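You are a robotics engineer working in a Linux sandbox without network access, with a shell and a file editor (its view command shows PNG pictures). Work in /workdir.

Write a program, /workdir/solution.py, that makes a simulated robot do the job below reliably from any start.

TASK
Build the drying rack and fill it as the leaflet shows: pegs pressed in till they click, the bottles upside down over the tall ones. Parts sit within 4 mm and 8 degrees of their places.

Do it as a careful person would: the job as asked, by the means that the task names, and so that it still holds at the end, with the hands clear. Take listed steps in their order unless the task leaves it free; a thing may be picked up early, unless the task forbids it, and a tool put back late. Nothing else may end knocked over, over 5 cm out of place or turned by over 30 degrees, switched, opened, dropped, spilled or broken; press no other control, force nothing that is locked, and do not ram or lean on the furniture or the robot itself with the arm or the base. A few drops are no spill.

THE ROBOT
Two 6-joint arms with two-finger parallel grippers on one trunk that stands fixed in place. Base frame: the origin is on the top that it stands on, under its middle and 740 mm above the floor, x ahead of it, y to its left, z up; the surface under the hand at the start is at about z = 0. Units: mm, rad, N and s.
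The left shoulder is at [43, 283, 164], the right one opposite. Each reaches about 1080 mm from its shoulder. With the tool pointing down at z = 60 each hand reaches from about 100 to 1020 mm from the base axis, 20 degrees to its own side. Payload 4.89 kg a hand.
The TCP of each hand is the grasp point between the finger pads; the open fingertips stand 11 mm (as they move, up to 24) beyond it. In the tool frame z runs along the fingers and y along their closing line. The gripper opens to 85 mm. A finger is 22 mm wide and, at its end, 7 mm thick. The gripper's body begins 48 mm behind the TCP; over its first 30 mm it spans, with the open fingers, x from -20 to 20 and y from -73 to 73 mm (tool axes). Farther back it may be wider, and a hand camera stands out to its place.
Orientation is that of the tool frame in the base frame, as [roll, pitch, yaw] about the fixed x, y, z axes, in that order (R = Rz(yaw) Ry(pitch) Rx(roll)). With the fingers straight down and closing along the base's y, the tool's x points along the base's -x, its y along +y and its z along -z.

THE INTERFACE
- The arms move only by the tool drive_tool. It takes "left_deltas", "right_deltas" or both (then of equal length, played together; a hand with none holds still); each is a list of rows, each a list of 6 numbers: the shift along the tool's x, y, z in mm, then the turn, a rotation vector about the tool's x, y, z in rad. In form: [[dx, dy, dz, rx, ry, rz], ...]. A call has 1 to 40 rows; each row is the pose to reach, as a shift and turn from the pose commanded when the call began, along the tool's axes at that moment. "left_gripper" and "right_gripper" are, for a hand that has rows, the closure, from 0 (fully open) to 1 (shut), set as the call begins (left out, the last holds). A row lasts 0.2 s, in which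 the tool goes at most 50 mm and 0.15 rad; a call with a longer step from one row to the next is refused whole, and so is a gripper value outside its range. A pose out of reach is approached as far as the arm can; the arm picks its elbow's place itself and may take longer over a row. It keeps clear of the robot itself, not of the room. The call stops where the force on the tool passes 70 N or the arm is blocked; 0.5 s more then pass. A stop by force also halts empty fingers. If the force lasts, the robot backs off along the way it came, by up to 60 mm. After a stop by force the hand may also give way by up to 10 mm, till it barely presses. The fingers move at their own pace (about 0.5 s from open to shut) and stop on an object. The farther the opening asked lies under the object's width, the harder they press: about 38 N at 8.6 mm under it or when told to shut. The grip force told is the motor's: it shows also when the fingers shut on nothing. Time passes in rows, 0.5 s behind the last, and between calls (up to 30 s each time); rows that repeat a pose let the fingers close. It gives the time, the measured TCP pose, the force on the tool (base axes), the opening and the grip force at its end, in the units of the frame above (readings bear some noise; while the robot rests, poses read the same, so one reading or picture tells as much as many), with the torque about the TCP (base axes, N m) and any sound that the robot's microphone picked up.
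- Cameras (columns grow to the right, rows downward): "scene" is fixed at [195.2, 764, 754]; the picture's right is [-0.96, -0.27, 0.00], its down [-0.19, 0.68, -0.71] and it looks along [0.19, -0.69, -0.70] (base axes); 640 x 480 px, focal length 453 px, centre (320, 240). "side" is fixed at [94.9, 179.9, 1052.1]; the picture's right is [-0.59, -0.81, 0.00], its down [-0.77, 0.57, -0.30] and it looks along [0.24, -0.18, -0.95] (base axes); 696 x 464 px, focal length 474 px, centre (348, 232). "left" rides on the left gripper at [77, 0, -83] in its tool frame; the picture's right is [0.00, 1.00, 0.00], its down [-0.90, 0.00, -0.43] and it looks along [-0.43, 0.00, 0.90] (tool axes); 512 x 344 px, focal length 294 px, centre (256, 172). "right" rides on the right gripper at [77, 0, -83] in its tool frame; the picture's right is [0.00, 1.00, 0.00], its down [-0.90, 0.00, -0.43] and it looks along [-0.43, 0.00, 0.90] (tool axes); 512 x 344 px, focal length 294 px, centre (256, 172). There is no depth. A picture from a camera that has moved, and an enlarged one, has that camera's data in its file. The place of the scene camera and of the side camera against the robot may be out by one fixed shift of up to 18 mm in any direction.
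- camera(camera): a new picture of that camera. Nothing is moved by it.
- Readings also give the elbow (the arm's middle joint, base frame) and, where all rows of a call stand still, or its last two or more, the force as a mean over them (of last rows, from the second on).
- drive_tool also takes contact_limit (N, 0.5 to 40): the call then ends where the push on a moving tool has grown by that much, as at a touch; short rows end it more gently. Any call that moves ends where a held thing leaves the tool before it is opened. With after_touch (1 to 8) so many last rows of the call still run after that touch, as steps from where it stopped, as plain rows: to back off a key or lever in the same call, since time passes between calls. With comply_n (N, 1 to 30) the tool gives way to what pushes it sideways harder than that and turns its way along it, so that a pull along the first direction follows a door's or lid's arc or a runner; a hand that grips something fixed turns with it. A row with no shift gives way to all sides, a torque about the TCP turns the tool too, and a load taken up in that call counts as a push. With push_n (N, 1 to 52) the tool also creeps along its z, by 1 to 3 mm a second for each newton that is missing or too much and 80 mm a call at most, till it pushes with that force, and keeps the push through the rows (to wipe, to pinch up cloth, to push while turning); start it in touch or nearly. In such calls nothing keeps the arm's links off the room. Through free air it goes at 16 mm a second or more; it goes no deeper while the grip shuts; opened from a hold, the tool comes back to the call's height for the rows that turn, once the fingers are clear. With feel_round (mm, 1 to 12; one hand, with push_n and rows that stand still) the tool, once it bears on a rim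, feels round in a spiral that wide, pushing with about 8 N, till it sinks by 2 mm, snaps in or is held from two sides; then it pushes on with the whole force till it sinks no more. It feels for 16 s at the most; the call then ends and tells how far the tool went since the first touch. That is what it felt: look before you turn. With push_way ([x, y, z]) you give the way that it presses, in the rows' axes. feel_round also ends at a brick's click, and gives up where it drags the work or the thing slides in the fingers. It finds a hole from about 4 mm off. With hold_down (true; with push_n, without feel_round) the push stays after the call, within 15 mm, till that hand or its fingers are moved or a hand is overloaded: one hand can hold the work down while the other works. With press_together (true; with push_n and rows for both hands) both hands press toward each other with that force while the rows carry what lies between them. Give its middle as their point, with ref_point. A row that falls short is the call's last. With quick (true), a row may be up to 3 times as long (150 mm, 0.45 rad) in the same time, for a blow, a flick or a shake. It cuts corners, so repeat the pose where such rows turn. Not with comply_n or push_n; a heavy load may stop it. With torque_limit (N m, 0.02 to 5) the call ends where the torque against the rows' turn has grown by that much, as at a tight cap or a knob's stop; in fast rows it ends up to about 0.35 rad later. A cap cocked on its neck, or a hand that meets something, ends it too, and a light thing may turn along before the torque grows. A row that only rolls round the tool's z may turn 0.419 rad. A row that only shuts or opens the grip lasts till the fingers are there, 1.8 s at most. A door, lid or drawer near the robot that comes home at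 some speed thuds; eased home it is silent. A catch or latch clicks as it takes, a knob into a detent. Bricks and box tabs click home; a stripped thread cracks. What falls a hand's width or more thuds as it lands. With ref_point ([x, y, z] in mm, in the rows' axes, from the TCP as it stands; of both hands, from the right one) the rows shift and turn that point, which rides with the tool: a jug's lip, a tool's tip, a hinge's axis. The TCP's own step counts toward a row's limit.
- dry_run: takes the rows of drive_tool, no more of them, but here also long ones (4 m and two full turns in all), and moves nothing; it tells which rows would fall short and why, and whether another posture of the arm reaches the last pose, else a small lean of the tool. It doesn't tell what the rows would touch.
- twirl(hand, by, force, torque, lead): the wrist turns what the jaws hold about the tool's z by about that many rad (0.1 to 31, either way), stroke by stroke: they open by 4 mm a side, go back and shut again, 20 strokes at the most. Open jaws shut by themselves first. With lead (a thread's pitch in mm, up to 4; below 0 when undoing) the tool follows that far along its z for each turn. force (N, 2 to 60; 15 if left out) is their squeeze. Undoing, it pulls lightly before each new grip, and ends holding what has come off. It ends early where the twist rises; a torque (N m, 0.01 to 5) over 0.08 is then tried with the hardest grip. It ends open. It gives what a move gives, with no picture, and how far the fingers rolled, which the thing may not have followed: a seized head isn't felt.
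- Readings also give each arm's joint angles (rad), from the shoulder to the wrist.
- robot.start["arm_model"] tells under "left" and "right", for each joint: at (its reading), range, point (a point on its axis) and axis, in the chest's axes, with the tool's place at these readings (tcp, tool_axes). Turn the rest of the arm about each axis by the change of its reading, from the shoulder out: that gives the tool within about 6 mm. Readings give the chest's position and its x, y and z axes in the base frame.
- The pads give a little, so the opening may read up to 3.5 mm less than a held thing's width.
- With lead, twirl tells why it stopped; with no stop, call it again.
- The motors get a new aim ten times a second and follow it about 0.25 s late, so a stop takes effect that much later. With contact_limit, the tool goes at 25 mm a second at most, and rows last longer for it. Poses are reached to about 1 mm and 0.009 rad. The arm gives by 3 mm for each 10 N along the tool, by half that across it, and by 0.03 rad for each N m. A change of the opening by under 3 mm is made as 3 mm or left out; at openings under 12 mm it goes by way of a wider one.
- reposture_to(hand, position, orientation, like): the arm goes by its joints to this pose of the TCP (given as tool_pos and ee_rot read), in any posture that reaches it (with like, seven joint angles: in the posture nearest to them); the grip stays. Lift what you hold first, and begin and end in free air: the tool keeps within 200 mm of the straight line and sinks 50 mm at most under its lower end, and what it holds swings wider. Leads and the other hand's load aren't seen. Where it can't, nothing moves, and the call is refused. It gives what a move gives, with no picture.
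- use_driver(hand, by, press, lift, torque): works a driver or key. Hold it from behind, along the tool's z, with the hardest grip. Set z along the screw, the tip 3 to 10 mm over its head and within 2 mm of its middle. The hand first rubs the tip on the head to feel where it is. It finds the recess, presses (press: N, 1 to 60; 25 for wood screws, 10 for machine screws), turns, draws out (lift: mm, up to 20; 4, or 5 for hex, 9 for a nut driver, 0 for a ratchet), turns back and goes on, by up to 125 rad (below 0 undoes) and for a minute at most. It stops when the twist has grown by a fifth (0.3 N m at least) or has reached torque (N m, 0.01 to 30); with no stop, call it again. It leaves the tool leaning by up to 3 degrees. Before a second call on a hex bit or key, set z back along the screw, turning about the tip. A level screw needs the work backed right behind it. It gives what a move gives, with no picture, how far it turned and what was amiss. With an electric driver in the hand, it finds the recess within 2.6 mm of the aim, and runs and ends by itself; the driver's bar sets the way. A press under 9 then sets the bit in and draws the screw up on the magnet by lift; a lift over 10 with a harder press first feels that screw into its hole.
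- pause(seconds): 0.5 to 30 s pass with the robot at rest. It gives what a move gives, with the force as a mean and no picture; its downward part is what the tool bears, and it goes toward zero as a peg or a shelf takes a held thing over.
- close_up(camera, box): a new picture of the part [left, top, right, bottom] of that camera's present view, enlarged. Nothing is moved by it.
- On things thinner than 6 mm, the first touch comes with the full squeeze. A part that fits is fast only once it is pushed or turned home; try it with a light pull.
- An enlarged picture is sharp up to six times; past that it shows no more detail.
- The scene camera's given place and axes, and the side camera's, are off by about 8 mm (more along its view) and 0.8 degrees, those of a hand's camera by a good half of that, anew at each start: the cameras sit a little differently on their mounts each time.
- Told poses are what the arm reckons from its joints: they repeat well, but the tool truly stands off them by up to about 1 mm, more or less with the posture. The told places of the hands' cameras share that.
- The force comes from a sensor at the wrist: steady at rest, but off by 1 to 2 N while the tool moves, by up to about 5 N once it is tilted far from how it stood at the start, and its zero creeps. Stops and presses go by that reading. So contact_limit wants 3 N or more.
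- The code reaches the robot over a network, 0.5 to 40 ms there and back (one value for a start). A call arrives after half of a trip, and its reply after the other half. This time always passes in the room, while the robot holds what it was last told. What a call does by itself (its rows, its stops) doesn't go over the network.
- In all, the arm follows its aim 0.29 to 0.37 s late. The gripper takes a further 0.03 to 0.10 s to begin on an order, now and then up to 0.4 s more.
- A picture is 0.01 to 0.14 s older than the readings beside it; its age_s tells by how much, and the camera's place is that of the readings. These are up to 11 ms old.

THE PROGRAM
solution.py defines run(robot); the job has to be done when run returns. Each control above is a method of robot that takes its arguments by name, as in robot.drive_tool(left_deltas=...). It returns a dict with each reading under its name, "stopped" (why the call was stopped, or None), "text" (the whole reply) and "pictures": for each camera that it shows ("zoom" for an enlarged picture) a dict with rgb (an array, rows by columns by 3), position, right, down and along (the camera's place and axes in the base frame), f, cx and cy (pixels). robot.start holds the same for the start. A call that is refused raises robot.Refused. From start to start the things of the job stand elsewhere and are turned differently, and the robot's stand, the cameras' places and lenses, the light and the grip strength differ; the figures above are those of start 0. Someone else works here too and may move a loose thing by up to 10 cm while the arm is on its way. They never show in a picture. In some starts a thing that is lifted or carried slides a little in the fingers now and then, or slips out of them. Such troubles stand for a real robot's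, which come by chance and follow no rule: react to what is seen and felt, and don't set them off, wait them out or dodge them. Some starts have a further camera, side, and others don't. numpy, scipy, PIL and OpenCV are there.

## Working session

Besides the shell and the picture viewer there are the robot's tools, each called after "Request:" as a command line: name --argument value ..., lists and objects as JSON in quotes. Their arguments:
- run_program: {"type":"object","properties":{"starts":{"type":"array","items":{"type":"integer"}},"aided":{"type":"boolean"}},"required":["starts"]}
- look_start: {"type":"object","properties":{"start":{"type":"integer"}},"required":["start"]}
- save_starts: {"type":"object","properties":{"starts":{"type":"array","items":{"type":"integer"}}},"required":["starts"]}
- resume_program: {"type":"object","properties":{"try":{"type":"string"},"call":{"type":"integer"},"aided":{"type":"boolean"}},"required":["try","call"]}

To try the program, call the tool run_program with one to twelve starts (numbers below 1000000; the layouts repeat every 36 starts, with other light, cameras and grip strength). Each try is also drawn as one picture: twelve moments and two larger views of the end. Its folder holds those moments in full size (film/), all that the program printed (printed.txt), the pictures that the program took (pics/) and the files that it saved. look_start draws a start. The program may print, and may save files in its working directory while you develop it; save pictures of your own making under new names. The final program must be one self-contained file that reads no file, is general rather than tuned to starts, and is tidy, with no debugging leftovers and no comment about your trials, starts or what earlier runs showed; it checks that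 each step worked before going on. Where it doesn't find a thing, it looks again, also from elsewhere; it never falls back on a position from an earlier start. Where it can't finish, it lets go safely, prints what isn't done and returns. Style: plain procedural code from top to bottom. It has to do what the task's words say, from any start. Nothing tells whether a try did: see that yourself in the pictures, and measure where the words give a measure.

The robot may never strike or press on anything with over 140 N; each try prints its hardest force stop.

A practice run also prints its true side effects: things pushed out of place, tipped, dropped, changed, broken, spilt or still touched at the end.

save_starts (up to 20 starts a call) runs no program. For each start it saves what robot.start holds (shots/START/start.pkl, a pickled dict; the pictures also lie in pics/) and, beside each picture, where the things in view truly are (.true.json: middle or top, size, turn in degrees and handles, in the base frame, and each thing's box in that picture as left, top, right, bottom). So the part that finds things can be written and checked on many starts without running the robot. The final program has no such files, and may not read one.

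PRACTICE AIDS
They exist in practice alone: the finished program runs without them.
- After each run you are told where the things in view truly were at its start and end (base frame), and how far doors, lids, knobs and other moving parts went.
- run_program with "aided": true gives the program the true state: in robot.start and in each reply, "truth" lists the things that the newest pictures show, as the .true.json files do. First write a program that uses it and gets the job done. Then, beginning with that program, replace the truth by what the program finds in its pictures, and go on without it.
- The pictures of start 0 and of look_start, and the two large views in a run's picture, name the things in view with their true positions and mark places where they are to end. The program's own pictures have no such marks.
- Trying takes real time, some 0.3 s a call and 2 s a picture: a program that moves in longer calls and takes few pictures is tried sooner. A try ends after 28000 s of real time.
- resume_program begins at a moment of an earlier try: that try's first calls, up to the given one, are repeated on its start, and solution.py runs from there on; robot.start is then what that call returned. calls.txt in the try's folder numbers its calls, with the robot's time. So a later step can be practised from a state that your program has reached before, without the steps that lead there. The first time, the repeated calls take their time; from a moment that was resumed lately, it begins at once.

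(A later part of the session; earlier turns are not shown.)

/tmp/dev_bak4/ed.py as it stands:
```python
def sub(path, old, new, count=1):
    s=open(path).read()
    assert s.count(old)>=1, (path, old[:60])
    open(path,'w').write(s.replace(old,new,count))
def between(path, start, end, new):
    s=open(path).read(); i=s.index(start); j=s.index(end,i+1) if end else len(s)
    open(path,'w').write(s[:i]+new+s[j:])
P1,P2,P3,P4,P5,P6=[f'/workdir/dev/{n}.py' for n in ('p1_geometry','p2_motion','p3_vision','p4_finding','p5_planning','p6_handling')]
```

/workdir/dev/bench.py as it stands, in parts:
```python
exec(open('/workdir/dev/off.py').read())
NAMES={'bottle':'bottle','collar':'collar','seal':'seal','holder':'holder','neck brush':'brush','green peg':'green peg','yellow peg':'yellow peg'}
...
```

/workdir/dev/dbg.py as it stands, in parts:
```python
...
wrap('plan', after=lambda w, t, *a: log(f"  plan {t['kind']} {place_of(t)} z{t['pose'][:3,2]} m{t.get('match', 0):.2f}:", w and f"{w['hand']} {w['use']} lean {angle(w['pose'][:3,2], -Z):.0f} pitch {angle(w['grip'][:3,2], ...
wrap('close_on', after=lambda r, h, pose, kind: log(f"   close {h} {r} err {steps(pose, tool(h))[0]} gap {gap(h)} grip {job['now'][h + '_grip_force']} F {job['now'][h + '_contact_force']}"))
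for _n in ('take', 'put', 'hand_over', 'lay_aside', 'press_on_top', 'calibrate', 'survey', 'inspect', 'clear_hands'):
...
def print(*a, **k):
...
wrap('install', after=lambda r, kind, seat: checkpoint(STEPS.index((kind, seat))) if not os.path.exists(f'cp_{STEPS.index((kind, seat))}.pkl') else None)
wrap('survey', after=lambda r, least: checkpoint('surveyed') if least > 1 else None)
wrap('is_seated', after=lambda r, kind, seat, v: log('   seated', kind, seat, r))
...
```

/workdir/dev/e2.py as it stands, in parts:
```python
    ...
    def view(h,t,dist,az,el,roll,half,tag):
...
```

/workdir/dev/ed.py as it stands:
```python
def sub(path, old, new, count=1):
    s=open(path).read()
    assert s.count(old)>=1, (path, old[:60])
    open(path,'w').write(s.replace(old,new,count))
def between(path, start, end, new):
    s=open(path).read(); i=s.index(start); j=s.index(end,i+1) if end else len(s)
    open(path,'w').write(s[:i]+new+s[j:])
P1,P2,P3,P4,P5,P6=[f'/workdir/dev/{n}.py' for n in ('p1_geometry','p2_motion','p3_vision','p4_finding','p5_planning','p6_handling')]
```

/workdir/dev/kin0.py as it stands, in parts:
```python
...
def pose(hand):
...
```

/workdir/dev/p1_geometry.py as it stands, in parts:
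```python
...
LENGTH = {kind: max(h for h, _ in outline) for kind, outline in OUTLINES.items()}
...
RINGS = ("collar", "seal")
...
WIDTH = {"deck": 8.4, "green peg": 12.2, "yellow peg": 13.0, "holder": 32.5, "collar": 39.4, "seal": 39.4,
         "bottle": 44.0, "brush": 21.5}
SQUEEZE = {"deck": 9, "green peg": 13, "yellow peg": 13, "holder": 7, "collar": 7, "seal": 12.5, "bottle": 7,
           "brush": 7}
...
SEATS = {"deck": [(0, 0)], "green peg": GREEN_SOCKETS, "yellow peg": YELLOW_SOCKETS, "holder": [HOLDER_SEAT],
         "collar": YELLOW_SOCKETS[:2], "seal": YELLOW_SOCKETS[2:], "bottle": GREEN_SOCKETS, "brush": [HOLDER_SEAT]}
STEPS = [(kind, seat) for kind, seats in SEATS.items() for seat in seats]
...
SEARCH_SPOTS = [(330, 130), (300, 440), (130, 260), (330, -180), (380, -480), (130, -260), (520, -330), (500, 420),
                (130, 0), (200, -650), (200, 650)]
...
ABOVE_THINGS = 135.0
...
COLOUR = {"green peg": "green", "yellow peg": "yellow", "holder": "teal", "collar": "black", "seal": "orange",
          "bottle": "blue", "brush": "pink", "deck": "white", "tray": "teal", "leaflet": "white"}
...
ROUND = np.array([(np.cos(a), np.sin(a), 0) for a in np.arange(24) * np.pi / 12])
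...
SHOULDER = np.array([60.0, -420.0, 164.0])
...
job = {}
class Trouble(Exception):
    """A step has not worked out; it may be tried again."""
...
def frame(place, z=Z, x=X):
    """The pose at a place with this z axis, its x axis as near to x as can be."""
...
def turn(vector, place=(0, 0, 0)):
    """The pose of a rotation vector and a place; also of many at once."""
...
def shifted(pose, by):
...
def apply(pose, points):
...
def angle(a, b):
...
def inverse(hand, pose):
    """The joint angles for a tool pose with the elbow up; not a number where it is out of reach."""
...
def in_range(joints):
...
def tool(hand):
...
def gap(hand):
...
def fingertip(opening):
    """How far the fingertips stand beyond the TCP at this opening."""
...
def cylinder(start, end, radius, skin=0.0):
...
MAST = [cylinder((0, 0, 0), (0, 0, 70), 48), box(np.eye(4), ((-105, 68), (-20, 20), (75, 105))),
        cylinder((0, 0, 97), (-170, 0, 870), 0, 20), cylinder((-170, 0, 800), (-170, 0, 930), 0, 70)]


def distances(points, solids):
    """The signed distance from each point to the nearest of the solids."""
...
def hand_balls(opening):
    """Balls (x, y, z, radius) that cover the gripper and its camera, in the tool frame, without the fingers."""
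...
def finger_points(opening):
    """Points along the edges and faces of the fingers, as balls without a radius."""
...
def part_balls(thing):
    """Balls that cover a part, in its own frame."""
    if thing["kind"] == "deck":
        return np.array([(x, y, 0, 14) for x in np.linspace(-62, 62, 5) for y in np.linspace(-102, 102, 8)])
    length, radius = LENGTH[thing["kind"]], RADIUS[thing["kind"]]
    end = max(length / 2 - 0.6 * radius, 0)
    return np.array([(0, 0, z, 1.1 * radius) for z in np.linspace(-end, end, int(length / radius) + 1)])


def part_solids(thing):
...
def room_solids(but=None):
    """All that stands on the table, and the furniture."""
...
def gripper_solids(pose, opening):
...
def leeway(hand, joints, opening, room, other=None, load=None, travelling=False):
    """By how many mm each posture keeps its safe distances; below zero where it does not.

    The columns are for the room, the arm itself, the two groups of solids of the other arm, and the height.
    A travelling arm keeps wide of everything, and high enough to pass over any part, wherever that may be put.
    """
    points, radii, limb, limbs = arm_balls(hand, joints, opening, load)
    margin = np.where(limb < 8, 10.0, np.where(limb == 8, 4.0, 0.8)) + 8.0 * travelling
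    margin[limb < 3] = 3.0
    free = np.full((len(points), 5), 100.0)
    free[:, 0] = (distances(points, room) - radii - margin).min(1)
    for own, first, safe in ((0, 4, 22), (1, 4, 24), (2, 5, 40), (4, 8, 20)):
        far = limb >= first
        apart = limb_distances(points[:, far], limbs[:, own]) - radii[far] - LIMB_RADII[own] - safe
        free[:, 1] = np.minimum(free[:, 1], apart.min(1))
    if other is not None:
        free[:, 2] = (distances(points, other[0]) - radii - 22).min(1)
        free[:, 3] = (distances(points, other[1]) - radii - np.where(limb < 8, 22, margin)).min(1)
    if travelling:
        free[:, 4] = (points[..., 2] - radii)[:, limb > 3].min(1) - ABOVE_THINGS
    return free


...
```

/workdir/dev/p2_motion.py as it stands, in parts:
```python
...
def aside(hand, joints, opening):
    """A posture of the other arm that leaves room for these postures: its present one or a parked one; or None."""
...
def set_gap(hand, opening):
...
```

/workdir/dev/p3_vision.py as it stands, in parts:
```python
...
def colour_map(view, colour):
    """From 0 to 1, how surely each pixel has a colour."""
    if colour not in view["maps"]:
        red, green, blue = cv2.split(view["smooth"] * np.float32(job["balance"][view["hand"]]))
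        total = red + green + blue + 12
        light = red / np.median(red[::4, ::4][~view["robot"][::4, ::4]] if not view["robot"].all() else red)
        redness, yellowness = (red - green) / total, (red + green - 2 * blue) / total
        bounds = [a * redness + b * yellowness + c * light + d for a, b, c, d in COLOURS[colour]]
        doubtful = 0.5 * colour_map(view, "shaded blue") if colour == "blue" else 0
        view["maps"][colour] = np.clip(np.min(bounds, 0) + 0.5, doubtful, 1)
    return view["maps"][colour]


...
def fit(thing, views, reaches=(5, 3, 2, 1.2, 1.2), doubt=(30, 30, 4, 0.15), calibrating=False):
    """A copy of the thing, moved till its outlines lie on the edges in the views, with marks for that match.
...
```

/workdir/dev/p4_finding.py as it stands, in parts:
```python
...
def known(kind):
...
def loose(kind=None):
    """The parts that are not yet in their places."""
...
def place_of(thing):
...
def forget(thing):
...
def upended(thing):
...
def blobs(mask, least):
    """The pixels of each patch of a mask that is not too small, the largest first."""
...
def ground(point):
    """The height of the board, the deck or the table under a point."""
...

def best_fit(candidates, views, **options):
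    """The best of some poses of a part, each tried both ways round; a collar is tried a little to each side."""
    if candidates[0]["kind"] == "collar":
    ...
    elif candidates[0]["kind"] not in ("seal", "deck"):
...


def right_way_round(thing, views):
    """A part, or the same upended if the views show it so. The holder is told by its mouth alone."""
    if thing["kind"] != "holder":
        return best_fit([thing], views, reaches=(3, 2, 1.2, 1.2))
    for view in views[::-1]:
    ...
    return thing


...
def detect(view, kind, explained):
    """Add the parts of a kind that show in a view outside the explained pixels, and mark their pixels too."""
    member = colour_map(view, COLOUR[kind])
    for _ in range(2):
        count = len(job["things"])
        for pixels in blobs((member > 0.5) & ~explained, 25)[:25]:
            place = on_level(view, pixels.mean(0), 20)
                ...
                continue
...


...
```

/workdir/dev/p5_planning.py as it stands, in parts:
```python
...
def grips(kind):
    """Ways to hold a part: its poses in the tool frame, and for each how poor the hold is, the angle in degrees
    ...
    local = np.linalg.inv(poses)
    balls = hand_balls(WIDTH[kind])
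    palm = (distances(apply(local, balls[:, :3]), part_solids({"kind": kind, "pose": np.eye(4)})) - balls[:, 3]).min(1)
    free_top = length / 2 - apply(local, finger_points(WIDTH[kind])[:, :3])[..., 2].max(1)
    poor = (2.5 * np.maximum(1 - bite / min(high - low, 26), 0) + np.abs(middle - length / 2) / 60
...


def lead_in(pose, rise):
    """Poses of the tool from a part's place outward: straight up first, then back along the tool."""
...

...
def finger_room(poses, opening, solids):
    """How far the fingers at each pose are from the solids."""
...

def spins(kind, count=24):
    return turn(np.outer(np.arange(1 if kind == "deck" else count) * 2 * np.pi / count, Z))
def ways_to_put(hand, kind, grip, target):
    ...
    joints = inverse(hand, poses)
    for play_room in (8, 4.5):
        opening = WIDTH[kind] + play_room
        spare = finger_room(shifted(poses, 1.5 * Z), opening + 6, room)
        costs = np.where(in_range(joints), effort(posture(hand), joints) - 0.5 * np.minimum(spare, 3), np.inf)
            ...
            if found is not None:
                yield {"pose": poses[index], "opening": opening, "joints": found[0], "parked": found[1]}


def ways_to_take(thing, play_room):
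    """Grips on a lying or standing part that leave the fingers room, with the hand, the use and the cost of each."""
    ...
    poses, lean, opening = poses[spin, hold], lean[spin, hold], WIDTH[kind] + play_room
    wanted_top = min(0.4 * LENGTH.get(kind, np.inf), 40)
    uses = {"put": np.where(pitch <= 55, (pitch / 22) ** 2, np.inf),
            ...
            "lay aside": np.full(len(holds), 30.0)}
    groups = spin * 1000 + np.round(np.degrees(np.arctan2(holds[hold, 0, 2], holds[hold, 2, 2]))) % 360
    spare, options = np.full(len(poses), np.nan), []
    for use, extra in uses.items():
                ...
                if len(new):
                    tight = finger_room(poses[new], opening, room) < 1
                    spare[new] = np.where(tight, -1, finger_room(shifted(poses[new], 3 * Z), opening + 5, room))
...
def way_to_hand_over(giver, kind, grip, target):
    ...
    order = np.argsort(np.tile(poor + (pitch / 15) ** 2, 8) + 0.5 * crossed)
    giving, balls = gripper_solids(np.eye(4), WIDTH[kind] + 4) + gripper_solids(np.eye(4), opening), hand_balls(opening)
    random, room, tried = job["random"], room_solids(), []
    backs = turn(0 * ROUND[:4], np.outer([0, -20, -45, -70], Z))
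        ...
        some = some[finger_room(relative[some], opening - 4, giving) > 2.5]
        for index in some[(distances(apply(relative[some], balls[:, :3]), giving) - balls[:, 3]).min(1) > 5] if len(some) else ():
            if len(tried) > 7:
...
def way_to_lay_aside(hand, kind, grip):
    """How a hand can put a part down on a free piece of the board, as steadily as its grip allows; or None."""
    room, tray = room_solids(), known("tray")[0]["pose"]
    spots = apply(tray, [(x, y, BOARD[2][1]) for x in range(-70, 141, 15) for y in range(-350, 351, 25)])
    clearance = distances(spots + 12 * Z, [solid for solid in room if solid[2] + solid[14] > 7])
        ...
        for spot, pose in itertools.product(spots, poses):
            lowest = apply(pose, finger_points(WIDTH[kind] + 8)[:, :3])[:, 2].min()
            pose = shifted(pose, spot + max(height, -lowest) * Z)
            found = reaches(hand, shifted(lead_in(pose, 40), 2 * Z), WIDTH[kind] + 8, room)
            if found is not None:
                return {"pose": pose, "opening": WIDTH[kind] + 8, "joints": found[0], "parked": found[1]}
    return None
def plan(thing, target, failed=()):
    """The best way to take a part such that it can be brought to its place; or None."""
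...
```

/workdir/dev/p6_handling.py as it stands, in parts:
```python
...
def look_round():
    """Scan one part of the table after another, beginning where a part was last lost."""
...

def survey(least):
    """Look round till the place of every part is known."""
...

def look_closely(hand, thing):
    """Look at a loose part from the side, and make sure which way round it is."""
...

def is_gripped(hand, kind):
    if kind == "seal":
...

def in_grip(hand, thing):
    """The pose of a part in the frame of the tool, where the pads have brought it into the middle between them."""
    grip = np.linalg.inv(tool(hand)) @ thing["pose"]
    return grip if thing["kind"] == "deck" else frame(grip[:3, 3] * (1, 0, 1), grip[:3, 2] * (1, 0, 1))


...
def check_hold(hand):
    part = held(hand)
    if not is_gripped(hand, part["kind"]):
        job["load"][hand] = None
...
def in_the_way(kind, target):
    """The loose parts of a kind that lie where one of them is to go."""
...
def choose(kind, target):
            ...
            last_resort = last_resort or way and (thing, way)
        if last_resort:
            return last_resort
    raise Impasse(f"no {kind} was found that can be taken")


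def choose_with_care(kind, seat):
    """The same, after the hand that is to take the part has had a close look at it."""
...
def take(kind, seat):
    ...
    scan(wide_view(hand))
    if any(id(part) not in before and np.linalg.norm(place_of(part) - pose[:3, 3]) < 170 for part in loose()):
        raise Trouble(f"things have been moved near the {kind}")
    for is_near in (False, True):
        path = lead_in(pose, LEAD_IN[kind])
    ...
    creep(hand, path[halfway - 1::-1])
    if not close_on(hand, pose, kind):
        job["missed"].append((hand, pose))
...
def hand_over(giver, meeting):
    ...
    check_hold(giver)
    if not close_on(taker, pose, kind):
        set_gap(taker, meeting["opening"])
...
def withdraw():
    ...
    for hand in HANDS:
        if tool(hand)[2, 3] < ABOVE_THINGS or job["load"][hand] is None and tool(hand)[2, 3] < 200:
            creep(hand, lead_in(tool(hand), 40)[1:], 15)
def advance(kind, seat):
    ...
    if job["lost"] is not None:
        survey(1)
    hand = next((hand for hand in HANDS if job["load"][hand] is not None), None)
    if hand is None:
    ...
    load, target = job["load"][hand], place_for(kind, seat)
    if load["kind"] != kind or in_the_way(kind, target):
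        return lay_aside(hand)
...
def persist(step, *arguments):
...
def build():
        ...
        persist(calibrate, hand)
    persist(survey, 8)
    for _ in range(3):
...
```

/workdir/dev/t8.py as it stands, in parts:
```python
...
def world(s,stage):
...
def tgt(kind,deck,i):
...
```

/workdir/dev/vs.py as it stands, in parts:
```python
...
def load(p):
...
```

View /workdir/m.png

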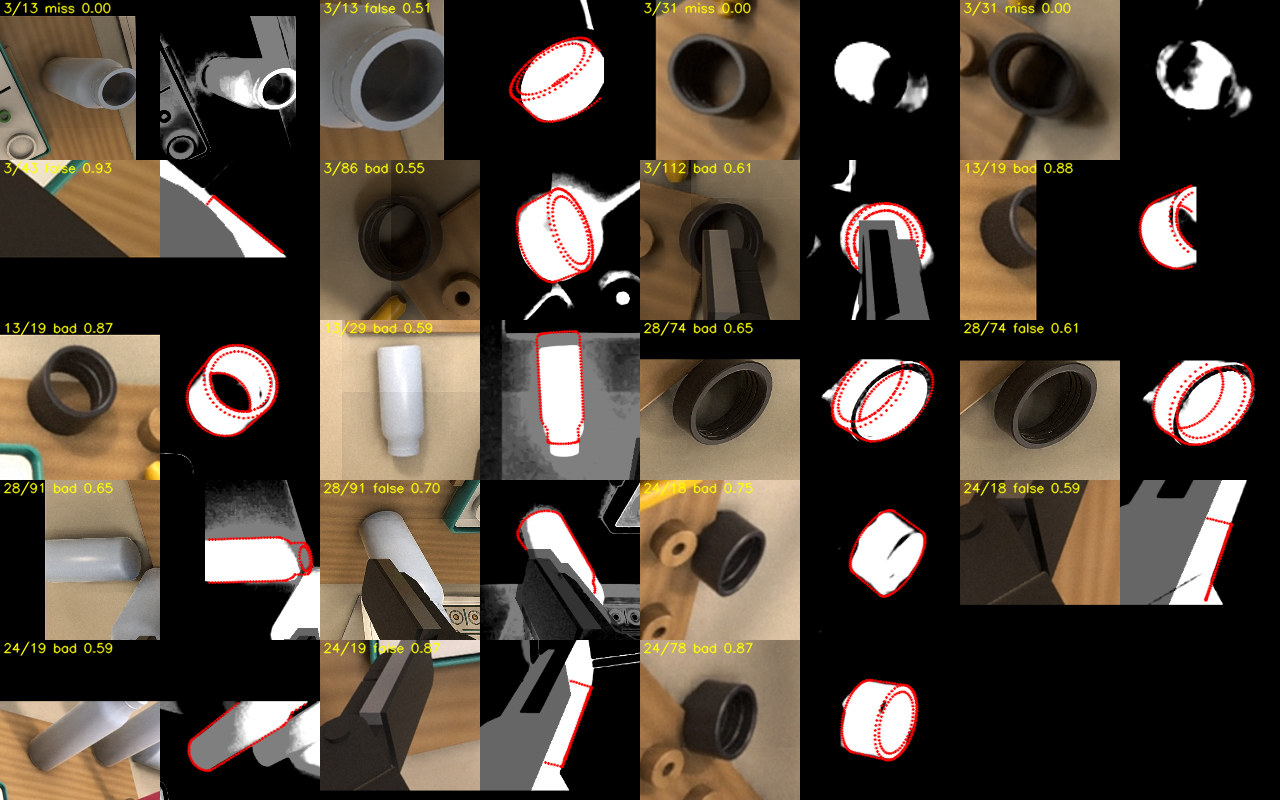

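```bash
cd /workdir; cat > /tmp/ed4.py <<'E'
import sys; sys.path.insert(0,'/workdir/dev')
from ed import *
# vision
sub(P3,'''        light = red / np.median(red[::4, ::4][~view["robot"][::4, ::4]] if not view["robot"].all() else red)
''','''        levels = red[::4, ::4]
        light = red / (np.median(levels[levels >= 0.4 * np.percentile(levels, 85)]) + 0.1)
''')
between(P4,'def best_fit(','def right_way_round','''def best_fit(candidates, views):
    """The best of some poses of a part, each tried both ways round. A poor fit is tried again from nearby."""
    def best_of(things):
        things = things + [upended(thing) for thing in things if thing["kind"] not in RINGS + ("deck",)]
        return max((fit(thing, views) for thing in things), key=lambda thing: thing["match"] + 0.2 * thing["in sight"])

    best = best_of(candidates)
    if best["kind"] == "collar" and best["match"] < 0.85:
        return best_of([best] + [dict(thing, pose=shifted(thing["pose"], 3.5 * way))
                                 for thing in candidates for way in ROUND[::4]])
    if abs(best["pose"][2, 2]) < 0.5 and 0.4 < best["match"] < 0.75:
        return best_of([dict(best, pose=best["pose"] @ turn(0 * Z, by * Z)) for by in (0, -8, 8, -16, 16)])
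    return best


''')
sub(P4,'return best_fit([thing], views, reaches=(3, 2, 1.2, 1.2))','return best_fit([thing], views)')
sub(P4,'''    member = colour_map(view, COLOUR[kind])
    for _ in range(2):''','''    member = colour_map(view, COLOUR[kind])
    for pixels in blobs((member > 0.5) | view["robot"], 25) if COLOUR[kind] == "black" else ():
        explained[tuple(pixels.T[::-1])] |= view["robot"][tuple(pixels.T[::-1])].any()
    for _ in range(2):''')
# keep-out
sub(P1,'''        cylinder((0, 0, 97), (-170, 0, 870), 0, 20), cylinder((-170, 0, 800), (-170, 0, 930), 0, 70)]
''','''        cylinder((0, 0, 97), (-170, 0, 870), 0, 20), cylinder((-170, 0, 800), (-170, 0, 930), 0, 70)]
FEET = [cylinder((SHOULDER[0], y, 0), (SHOULDER[0], y, 100), 76) for y in (SHOULDER[1], -SHOULDER[1])]
''')
sub(P1,'''    for own, first, safe in ((0, 4, 22)''','''    free[:, 1] = (distances(points[:, limb > 3], FEET) - radii[limb > 3] - 23).min(1)
    for own, first, safe in ((0, 4, 22)''')
# end grips
sub(P5,'''def lead_in(pose, rise):''','''def end_grips(kind):
    """The same for ways to hold a short part by its two ends, which only serve to move it elsewhere."""
    side, offset, depth = np.array(list(itertools.product((1, -1), (0, 3, -3, 6, -6), np.arange(2.5, 6, 0.5)))).T
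    places = np.outer(offset, X) + np.outer(fingertip(LENGTH[kind]) - depth, Z)
    poses = turn(np.outer(side * np.pi / 2, X), places)
    return poses, np.abs(offset) / 10 + (6 - depth) / 2, np.full(len(side), 90.0), np.zeros(len(side))


def width_in(kind, grip):
    """The width of a part between the pads."""
    return LENGTH[kind] if abs(grip[1, 2]) > 0.7 else WIDTH[kind]


def lead_in(pose, rise):''')
between(P5,'def ways_to_take(','    wanted_top','''def ways_to_take(thing, play_room, by_ends):
    """Grips on a lying or standing part that leave the fingers room, with the hand, the use and the cost of each."""
    kind, room, axis = thing["kind"], room_solids(but=thing), thing["pose"][:3, 2]
    holds, poor, pitch, free_top = end_grips(kind) if by_ends else grips(kind)
    heading = Z if abs(axis[2]) < 0.9 else (thing if kind == "deck" else known("tray")[0])["pose"][:3, 0]
    poses = (frame(place_of(thing), axis, heading) @ spins(kind))[:, None] @ np.linalg.inv(holds)
    lean = np.degrees(np.arccos(np.clip(-poses[..., 2, 2], -1, 1)))
    spin, hold = np.nonzero((lean < 57) & (np.abs(poses[..., 2, 1]) < (0.6 if kind not in RINGS else 0.3)))
    width = width_in(kind, holds[0])
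    shut = width - SQUEEZE[kind] * (kind == "seal")
    tips = [(x, y, fingertip(width)) for x in (-11, 11) for y in (-shut / 2, shut / 2)]
    low = distances(apply(poses[spin, hold], tips), room).min(1) < 0
    spin, hold = spin[~low], hold[~low]
    poses, lean, opening = poses[spin, hold], lean[spin, hold], width + play_room
''')
sub(P5,'''    groups = spin * 1000 + np.round(np.degrees(np.arctan2(holds[hold, 0, 2], holds[hold, 2, 2]))) % 360
''','''    groups = spin * 1000 + np.unique(holds[:, :3, 2].round(2), axis=0, return_inverse=True)[1].ravel()[hold]
''')
sub(P5,'''    room, tray = room_solids(), known("tray")[0]["pose"]
''','''    room, tray, opening = room_solids(), known("tray")[0]["pose"], width_in(kind, grip) + 8
''')
sub(P5,'finger_points(WIDTH[kind] + 8)[:, :3]','finger_points(opening - 8)[:, :3]')
sub(P5,'2 * Z), WIDTH[kind] + 8, room)','2 * Z), opening, room)')
sub(P5,'"opening": WIDTH[kind] + 8, "joints"','"opening": opening, "joints"')
sub(P5,'''    for play_room in (8, 4.5):
        tries = 0
        for way in ways_to_take(thing, play_room):''','''    for by_ends, play_room in itertools.product((False, True) if kind == "yellow peg" else (False,), (8, 4.5)):
        tries = 0
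        for way in ways_to_take(thing, play_room, by_ends):''')
between(P6,'def is_gripped(','def in_grip','''def is_gripped(hand, kind, grip):
    if kind == "seal":
        return job["now"][hand + "_grip_force"] > 1.0
    return -4.5 < gap(hand) - width_in(kind, grip) < 3


def close_on(hand, pose, kind, grip):
    """Shut the fingers if they have reached their pose; tells whether they hold the part."""
    if np.linalg.norm((tool(hand) - pose)[:3, 3]) > 3:
        return False
    set_gap(hand, max(width_in(kind, grip) - SQUEEZE[kind], 0))
    return is_gripped(hand, kind, grip)


''')
sub(P6,'''    return grip if thing["kind"] == "deck" else frame(grip[:3, 3] * (1, 0, 1), grip[:3, 2] * (1, 0, 1))
''','''    if thing["kind"] == "deck":
        return grip
    return frame(grip[:3, 3] * (1, 0, 1), grip[:3, 2] * ((0, 1, 0) if abs(grip[1, 2]) > 0.7 else (1, 0, 1)))
''')
sub(P6,'if not is_gripped(hand, part["kind"]):','if not is_gripped(hand, part["kind"], job["load"][hand]["grip"]):')
sub(P6,'if not close_on(hand, pose, kind):','if not close_on(hand, pose, kind, way["grip"]):')
sub(P6,'if not close_on(taker, pose, kind):','if not close_on(taker, pose, kind, meeting["grip"]):')
sub(P6,'''    if load["kind"] != kind or in_the_way(kind, target):''','''    if load["kind"] != kind or in_the_way(kind, target) or width_in(kind, load["grip"]) != WIDTH[kind]:''')
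sub(P6,'''    if any(id(part) not in before and np.linalg.norm(place_of(part) - pose[:3, 3]) < 170 for part in loose()):
        raise Trouble(f"things have been moved near the {kind}")
''','''    new = [solid for part in loose() if id(part) not in before for solid in part_solids(part)]
    if leeway(hand, way["joints"], way["opening"], new)[:, 0].min() < 0:
        raise Trouble(f"something is in the way to the {kind}")
''')
sub(P6,'if tool(hand)[2, 3] < ABOVE_THINGS or job["load"][hand] is None and tool(hand)[2, 3] < 200:','if tool(hand)[2, 3] < 110:')
between(P6,'def survey(','def look_closely','''def survey(least, kinds):
    """Look round till the place of every part of these kinds is known."""
    needed = collections.Counter(kind for kind, _ in STEPS if kind in kinds)
    for count, _ in zip(range(1, 2 * len(SEARCH_SPOTS)), look_round()):
        things = job["things"] + [load for load in job["load"].values() if load]
        if count >= least and not needed - collections.Counter(thing["kind"] for thing in things):
            break


''')
sub(P6,'        survey(1)\n','        survey(1, [kind])\n')
sub(P6,'persist(survey, 8)','persist(survey, 8, SEATS)')
sub(P6,'''        if last_resort:
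            return last_resort
''','''        if last_resort:
            return last_resort
        for thing in parts:
            forget(thing)
            job["lost"] = place_of(thing)
''')
sub('/workdir/dev/dbg.py','lambda r, h, pose, kind: log','lambda r, h, pose, kind, grip: log')
sub('/workdir/dev/dbg.py',"lambda r, least: checkpoint","lambda r, least, kinds: checkpoint")
E
python3 /tmp/ed4.py; export OMP_NUM_THREADS=1;  python3 dev/bench.py all 020_start3 020_start13 020_start28 016_start24
cat > dev/t10.py <<'E'
# Monte Carlo: yellow pegs at random places near the left base
__name__='x'; exec(open('/workdir/dev/t8.py').read())
rng=np.random.default_rng(int(sys.argv[1])); C=collections.Counter()
for n in range(int(sys.argv[3])):
    s=int(rng.integers(36)); world(s,0); deck=known('deck')[0]['pose']
    for i,t in enumerate(known('green peg')): forget(t); job['things'].append({'kind':'green peg','pose':tgt('green peg',deck,i)})
    for t in known('yellow peg'): forget(t)
    while True:
        p=np.r_[rng.uniform((130,240),(280,450)),0]; a=rng.uniform(0,2*np.pi); ax=np.array([np.cos(a),np.sin(a),0])
        g=[ground(p+k*ax) for k in(-16,0,16)]
        if len(set(g))>1 or np.hypot(p[0]-60,p[1]-420)<105: continue
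        p[2]=g[0]+6.5; line=p+np.outer(np.linspace(-20,20,9),ax)
        if distances(line,room_solids()+FEET).min()>6.4: break
    t={'kind':'yellow peg','pose':frame(p,ax),'views':[]}; job['things'].append(t); t0=time.time()
    w=plan(t,tgt('yellow peg',deck,0)); key='NONE' if w is None else w['use']+(' ends' if abs(w['grip'][1,2])>.7 else '')
    if w and w['use']=='lay aside':
        forget(t); l=way_to_lay_aside(w['hand'],'yellow peg',w['grip'])
        if l is None: key+=' FAIL'
        else:
            t={'kind':'yellow peg','pose':l['pose']@w['grip'],'views':[]}; job['things'].append(t); w2=plan(t,tgt('yellow peg',deck,0))
            if w2 is None or w2['use']=='lay aside': key+=' AGAIN'
    C[key]+=1
    if key=='NONE' or key[-1].isupper(): print(s,key,p,ax,'r',np.hypot(p[0]-60,p[1]-420).round(),'tray',place_of(known('tray')[0]),f'{time.time()-t0:.1f}s',flush=True)
print(C)
E
timeout 500 python3 dev/t10.py 0 1 120
```

```text
green peg {'bad': 6, 'false': 2, 'ok': 29} match p10/50 [0.87 0.94] err50/90 [2.84 5.02] false m [0.7  0.59 0.57 0.92 0.95 0.9  0.78 0.62]
yellow peg {'ok': 41, 'bad': 2} match p10/50 [0.79 0.88] err50/90 [1.2  2.21] false m [0.62 0.79]
holder {'bad': 3, 'ok': 12} match p10/50 [0.63 0.83] err50/90 [1.19 2.45] false m [0.75 0.74 0.51]
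collar {'false': 5, 'bad': 8, 'ok': 27} match p10/50 [0.63 0.77] err50/90 [2.48 4.76] false m [0.51 0.5  0.56 0.55 0.86 0.87 0.64 0.58 0.64 0.83 0.66 0.52 0.88]
seal {'ok': 45, 'bad': 3, 'miss': 1} match p10/50 [0.7  0.84] err50/90 [1.1  2.13] false m [0.79 0.78 0.88]
bottle {'miss': 1, 'ok': 26, 'false': 1, 'bad': 1} match p10/50 [0.71 0.79] err50/90 [1.19 3.34] false m [0.69 0.6 ]
brush {'ok': 7, 'false': 2, 'bad': 3} match p10/50 [0.75 0.81] err50/90 [2.87 4.4 ] false m [0.55 0.7  0.64 0.66 0.65]
time 1.1
35 NONE [165.84 412.58   6.5 ] [-0.86 -0.51  0.  ] r 106.0 tray [320. -20.   0.] 0.4s
13 NONE [155.97 363.14   6.5 ] [ 0.97 -0.26  0.  ] r 112.0 tray [320.  80.   0.] 0.5s
6 NONE [132.06 331.12   6.5 ] [ 0.08 -1.    0.  ] r 114.0 tray [320.  30.   0.] 0.4s
31 NONE [163.38 398.86   6.5 ] [0.74 0.67 0.  ] r 106.0 tray [320. -20.   0.] 0.4s
8 NONE [220.25 405.8    6.5 ] [0.38 0.92 0.  ] r 161.0 tray [320. -20.   0.] 0.3s
31 NONE [159.95 357.93   6.5 ] [-0.82 -0.57  0.  ] r 118.0 tray [320. -20.   0.] 0.4s
Counter({'hand over': 81, 'put': 12, 'lay aside ends': 11, 'lay aside': 10, 'NONE': 6})
```

```bash
cd /workdir; cat > dev/t11.py <<'E'
__name__='x'; exec(open('/workdir/dev/t8.py').read())
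for s,p,ax in [(13,[155.97,363.14,6.5],[.97,-.26,0]),(13,[161,371.5,6.5],[.85,-.53,0]),(3,[167,348,6.5],[.97,.23,0]),(6,[132.06,331.12,6.5],[.08,-1,0]),(8,[220.25,405.8,6.5],[.38,.92,0]),(31,[159.95,357.93,6.5],[-.82,-.57,0]),(31,[163.38,398.86,6.5],[.74,.67,0])]:
    world(s,0); deck=known('deck')[0]['pose']
    for t in known('yellow peg'): forget(t)
    t={'kind':'yellow peg','pose':frame(p,ax),'views':[]}; job['things'].append(t); room=room_solids(but=t)
    w=plan(t,tgt('yellow peg',deck,0)); print(s,p,ax,w and (w['use'],w['hand'],angle(w['pose'][:3,2],-Z).round(),w['grip'][:3,3]), [(x['kind'],place_of(x)) for x in loose() if x is not t and np.linalg.norm(place_of(x)-p)<80])
    if w: continue
    for ends in (False,True):
        best=[]
        for w in ways_to_take(t,4.5,ends):
            if w['use']!='lay aside': continue
            J=inverse(w['hand'],lead_in(w['pose'],25))
            if in_range(J).all():
                f=leeway(w['hand'],J,w['opening'],room).min(0); best.append((min(f[:2]).round(1),w['hand'],f[:2],angle(w['pose'][:3,2],-Z).round(),w['grip'][:3,3],aside(w['hand'],J,w['opening']) is not None))
        best.sort(key=lambda b:-b[0]); print('  ',ends,len(best),best[:2])
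E
python3 dev/t11.py | sed 's/np.float64//g; s/array//g; s/  */ /g'
```

```text
13 [155.97, 363.14, 6.5] [0.97, -0.26, 0] None []
 False 22 [((-5.3), 'right', ([ 0.55, -5.28]), (12.0), ([ 0. , 0. , 21.19]), False), ((-6.9), 'right', ([ 0.21, -6.9 ]), (25.0), ([-5.44, 0. , 20.66]), False)]
 True 5 [((-27.7), 'right', ([ 0.26, -27.65]), (45.0), ([ 6. , 0. , 17.71]), False), ((-35.8), 'right', ([ 0.44, -35.81]), (30.0), ([ 6. , 0. , 17.21]), False)]
13 [161, 371.5, 6.5] [0.85, -0.53, 0] None []
 False 18 [((-3.9), 'right', ([ 0.21, -3.93]), (25.0), ([ 5.44, 0. , 20.66]), True), ((-3.9), 'right', ([ 0.21, -3.93]), (25.0), ([-5.44, 0. , 20.66]), False)]
 True 11 [((-45.3), 'right', ([ 0.26, -45.28]), (45.0), ([ 6. , 0. , 17.71]), False), ((-45.3), 'right', ([ 0.26, -45.28]), (45.0), ([-6. , 0. , 17.71]), False)]
3 [167, 348, 6.5] [0.97, 0.23, 0] ('put', 'right', (35.0), ([-7.37, 0. , 20.03])) [('collar', ([215., 384., 14.]))]
6 [132.06, 331.12, 6.5] [0.08, -1, 0] None []
 False 16 [((-5.3), 'right', ([ 0.55, -5.27]), (12.0), ([ 0. , 0. , 21.19]), False), ((-7.2), 'right', ([ 0.21, -7.17]), (25.0), ([ 5.44, 0. , 20.66]), True)]
 True 15 [((-20.1), 'right', ([ 0.26, -20.1 ]), (45.0), ([-6. , 0. , 17.71]), False), ((-20.1), 'right', ([ -5.35, -20.1 ]), (45.0), ([ 6. , 0. , 17.71]), False)]
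8 [220.25, 405.8, 6.5] [0.38, 0.92, 0] None []
 False 8 [((-2.2), 'right', ([ 0.78, -2.19]), (0.0), ([ 0. , 0. , 19.19]), False), ((-8.1), 'right', ([ 0.55, -8.07]), (12.0), ([ 0. , 0. , 21.19]), False)]
 True 0 []
31 [159.95, 357.93, 6.5] [-0.82, -0.57, 0] None []
 False 14 [((-29.4), 'right', ([ 0.55, -29.41]), (12.0), ([ 0. , 0. , 21.19]), False), ((-29.4), 'right', ([ 0.55, -29.41]), (12.0), ([ 0. , 0. , 21.19]), False)]
 True 14 [((-4.0), 'left', ([ 0.26, -4.03]), (45.0), ([-6. , 0. , 17.71]), True), ((-4.0), 'left', ([-3.42, -4.03]), (45.0), ([ 6. , 0. , 17.71]), True)]
31 [163.38, 398.86, 6.5] [0.74, 0.67, 0] None []
 False 15 [((-27.6), 'right', ([ 0.55, -27.62]), (12.0), ([ 0. , 0. , 21.19]), False), ((-27.6), 'right', ([ 0.55, -27.62]), (12.0), ([ 0. , 0. , 21.19]), False)]
 True 12 [((-22.3), 'left', ([ 0.26, -22.3 ]), (45.0), ([-6. , 0. , 17.71]), True), ((-22.3), 'left', ([ -6.39, -22.3 ]), (45.0), ([ 6. , 0. , 17.71]), True)]
```

```bash
cd /workdir; cat > /tmp/ed5.py <<'E'
import sys; sys.path.insert(0,'/workdir/dev')
from ed import *
sub(P1,'(SHOULDER[0], y, 100), 76) for','(SHOULDER[0], y, 100), 76, 22) for')
sub(P1,'radii[limb > 3] - 23).min(1)','radii[limb > 3] - 0.8).min(1)')
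sub(P5,'''def spins(kind''','''def palm_room(poses, opening, solids):
    """The same for the rest of the gripper."""
    balls = hand_balls(opening)
    return (distances(apply(poses, balls[:, :3]), solids) - balls[:, 3]).min(1)


def spins(kind''')
sub(P5,'kind, room, axis = thing["kind"], room_solids(but=thing), thing','kind, room, axis = thing["kind"], room_solids(but=thing) + FEET, thing')
sub(P5,'tight = finger_room(poses[new], opening, room) < 1','tight = (finger_room(poses[new], opening, room) < 1) | (palm_room(poses[new], opening, room) < 4)')
sub(P5,'(lean < 57)','(lean < 62)')
sub(P5,'''    balls = hand_balls(WIDTH[kind])
    palm = (distances(apply(local, balls[:, :3]), part_solids({"kind": kind, "pose": np.eye(4)})) - balls[:, 3]).min(1)
''','''    palm = palm_room(local, WIDTH[kind], part_solids({"kind": kind, "pose": np.eye(4)}))
''')
sub(P5,'''    giving, balls = gripper_solids(np.eye(4), WIDTH[kind] + 4) + gripper_solids(np.eye(4), opening), hand_balls(opening)
''','''    giving = gripper_solids(np.eye(4), WIDTH[kind] + 4) + gripper_solids(np.eye(4), opening)
''')
sub(P5,'some[(distances(apply(relative[some], balls[:, :3]), giving) - balls[:, 3]).min(1) > 5] if len(some)','some[palm_room(relative[some], opening, giving) > 5] if len(some)')
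E
python3 /tmp/ed5.py; export OMP_NUM_THREADS=1; python3 dev/t11.py | sed 's/np.float64//g; s/array//g; s/  */ /g'; (timeout 550 python3 dev/t10.py 1 1 200 > /tmp/o1 &  timeout 550 python3 dev/t10.py 0 1 200; wait; cat /tmp/o1)
```

```text
13 [155.97, 363.14, 6.5] [0.97, -0.26, 0] ('put', 'left', (45.0), ([-2.12, 0. , 26.07])) []
13 [161, 371.5, 6.5] [0.85, -0.53, 0] ('put', 'left', (45.0), ([-4.24, 0. , 23.95])) []
3 [167, 348, 6.5] [0.97, 0.23, 0] ('put', 'right', (35.0), ([-7.37, 0. , 20.03])) [('collar', ([215., 384., 14.]))]
6 [132.06, 331.12, 6.5] [0.08, -1, 0] ('put', 'left', (45.0), ([ 0. , 0. , 28.19])) []
8 [220.25, 405.8, 6.5] [0.38, 0.92, 0] None []
 False 4 [((0.8), 'right', ([0.78, 3.32]), (0.0), ([12. , 0. , 19.19]), False), ((-32.2), 'left', ([ 0.8 , -32.15]), (45.0), ([-8.49, 0. , 19.71]), True)]
 True 0 []
31 [159.95, 357.93, 6.5] [-0.82, -0.57, 0] None []
 False 1 [((-40.9), 'left', ([ 0.8 , -40.91]), (45.0), ([ 2.12, 0. , 30.32]), True)]
 True 0 []
31 [163.38, 398.86, 6.5] [0.74, 0.67, 0] None []
 False 0 []
 True 0 []
14 NONE [205.9  411.26   6.5 ] [0.21 0.98 0.  ] r 146.0 tray [320. -20.   0.] 0.4s
0 NONE [174.39 360.63   6.5 ] [0.62 0.78 0.  ] r 129.0 tray [320.  80.   0.] 0.5s
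13 NONE [164.71 376.66   6.5 ] [-0.09  1.    0.  ] r 113.0 tray [320.  80.   0.] 0.4s
31 NONE [159.95 357.93   6.5 ] [-0.82 -0.57  0.  ] r 118.0 tray [320. -20.   0.] 0.4s
28 NONE [178.45 431.65   6.5 ] [0.57 0.82 0.  ] r 119.0 tray [320. -20.   0.] 0.4s
18 NONE [182.11 441.47   6.5 ] [0.52 0.86 0.  ] r 124.0 tray [320.  30.   0.] 0.4s
Counter({'hand over': 147, 'put': 21, 'lay aside ends': 16, 'lay aside': 10, 'NONE': 6})
19 NONE [206.42 347.29  12.5 ] [ 0.02 -1.    0.  ] r 163.0 tray [320. -20.   0.] 0.4s
29 NONE [169.37 328.45   6.5 ] [0.79 0.62 0.  ] r 143.0 tray [320. -20.   0.] 0.4s
12 NONE [255.62 251.73  12.5 ] [-0.75  0.66  0.  ] r 258.0 tray [320.  80.   0.] 0.6s
25 NONE [219.26 412.     6.5 ] [0.35 0.94 0.  ] r 159.0 tray [320. -20.   0.] 0.4s
0 NONE [174.95 338.39   6.5 ] [-0.7  -0.72  0.  ] r 141.0 tray [320.  80.   0.] 0.5s
6 NONE [165.07 429.85   6.5 ] [-0.19  0.98  0.  ] r 106.0 tray [320.  30.   0.] 0.4s
23 NONE [160.7  365.73   6.5 ] [-0.89 -0.46  0.  ] r 114.0 tray [320. 130.   0.] 0.4s
Counter({'hand over': 148, 'lay aside ends': 30, 'put': 11, 'NONE': 7, 'lay aside': 4})
```

```bash
cd /workdir && cat build.sh && wc -l dev/p[0-9]_*.py
```

```text
#!/bin/bash
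# build.sh [extra files] -> solution.py
cd /workdir; cat dev/p[0-9]_*.py $(for f in "$@"; do echo dev/$f.py; done) > solution.py; python3 -m py_compile solution.py && wc -l solution.py
  466 dev/p1_geometry.py
  102 dev/p2_motion.py
  253 dev/p3_vision.py
  244 dev/p4_finding.py
  265 dev/p5_planning.py
  564 dev/p6_handling.py
 1894 total
```

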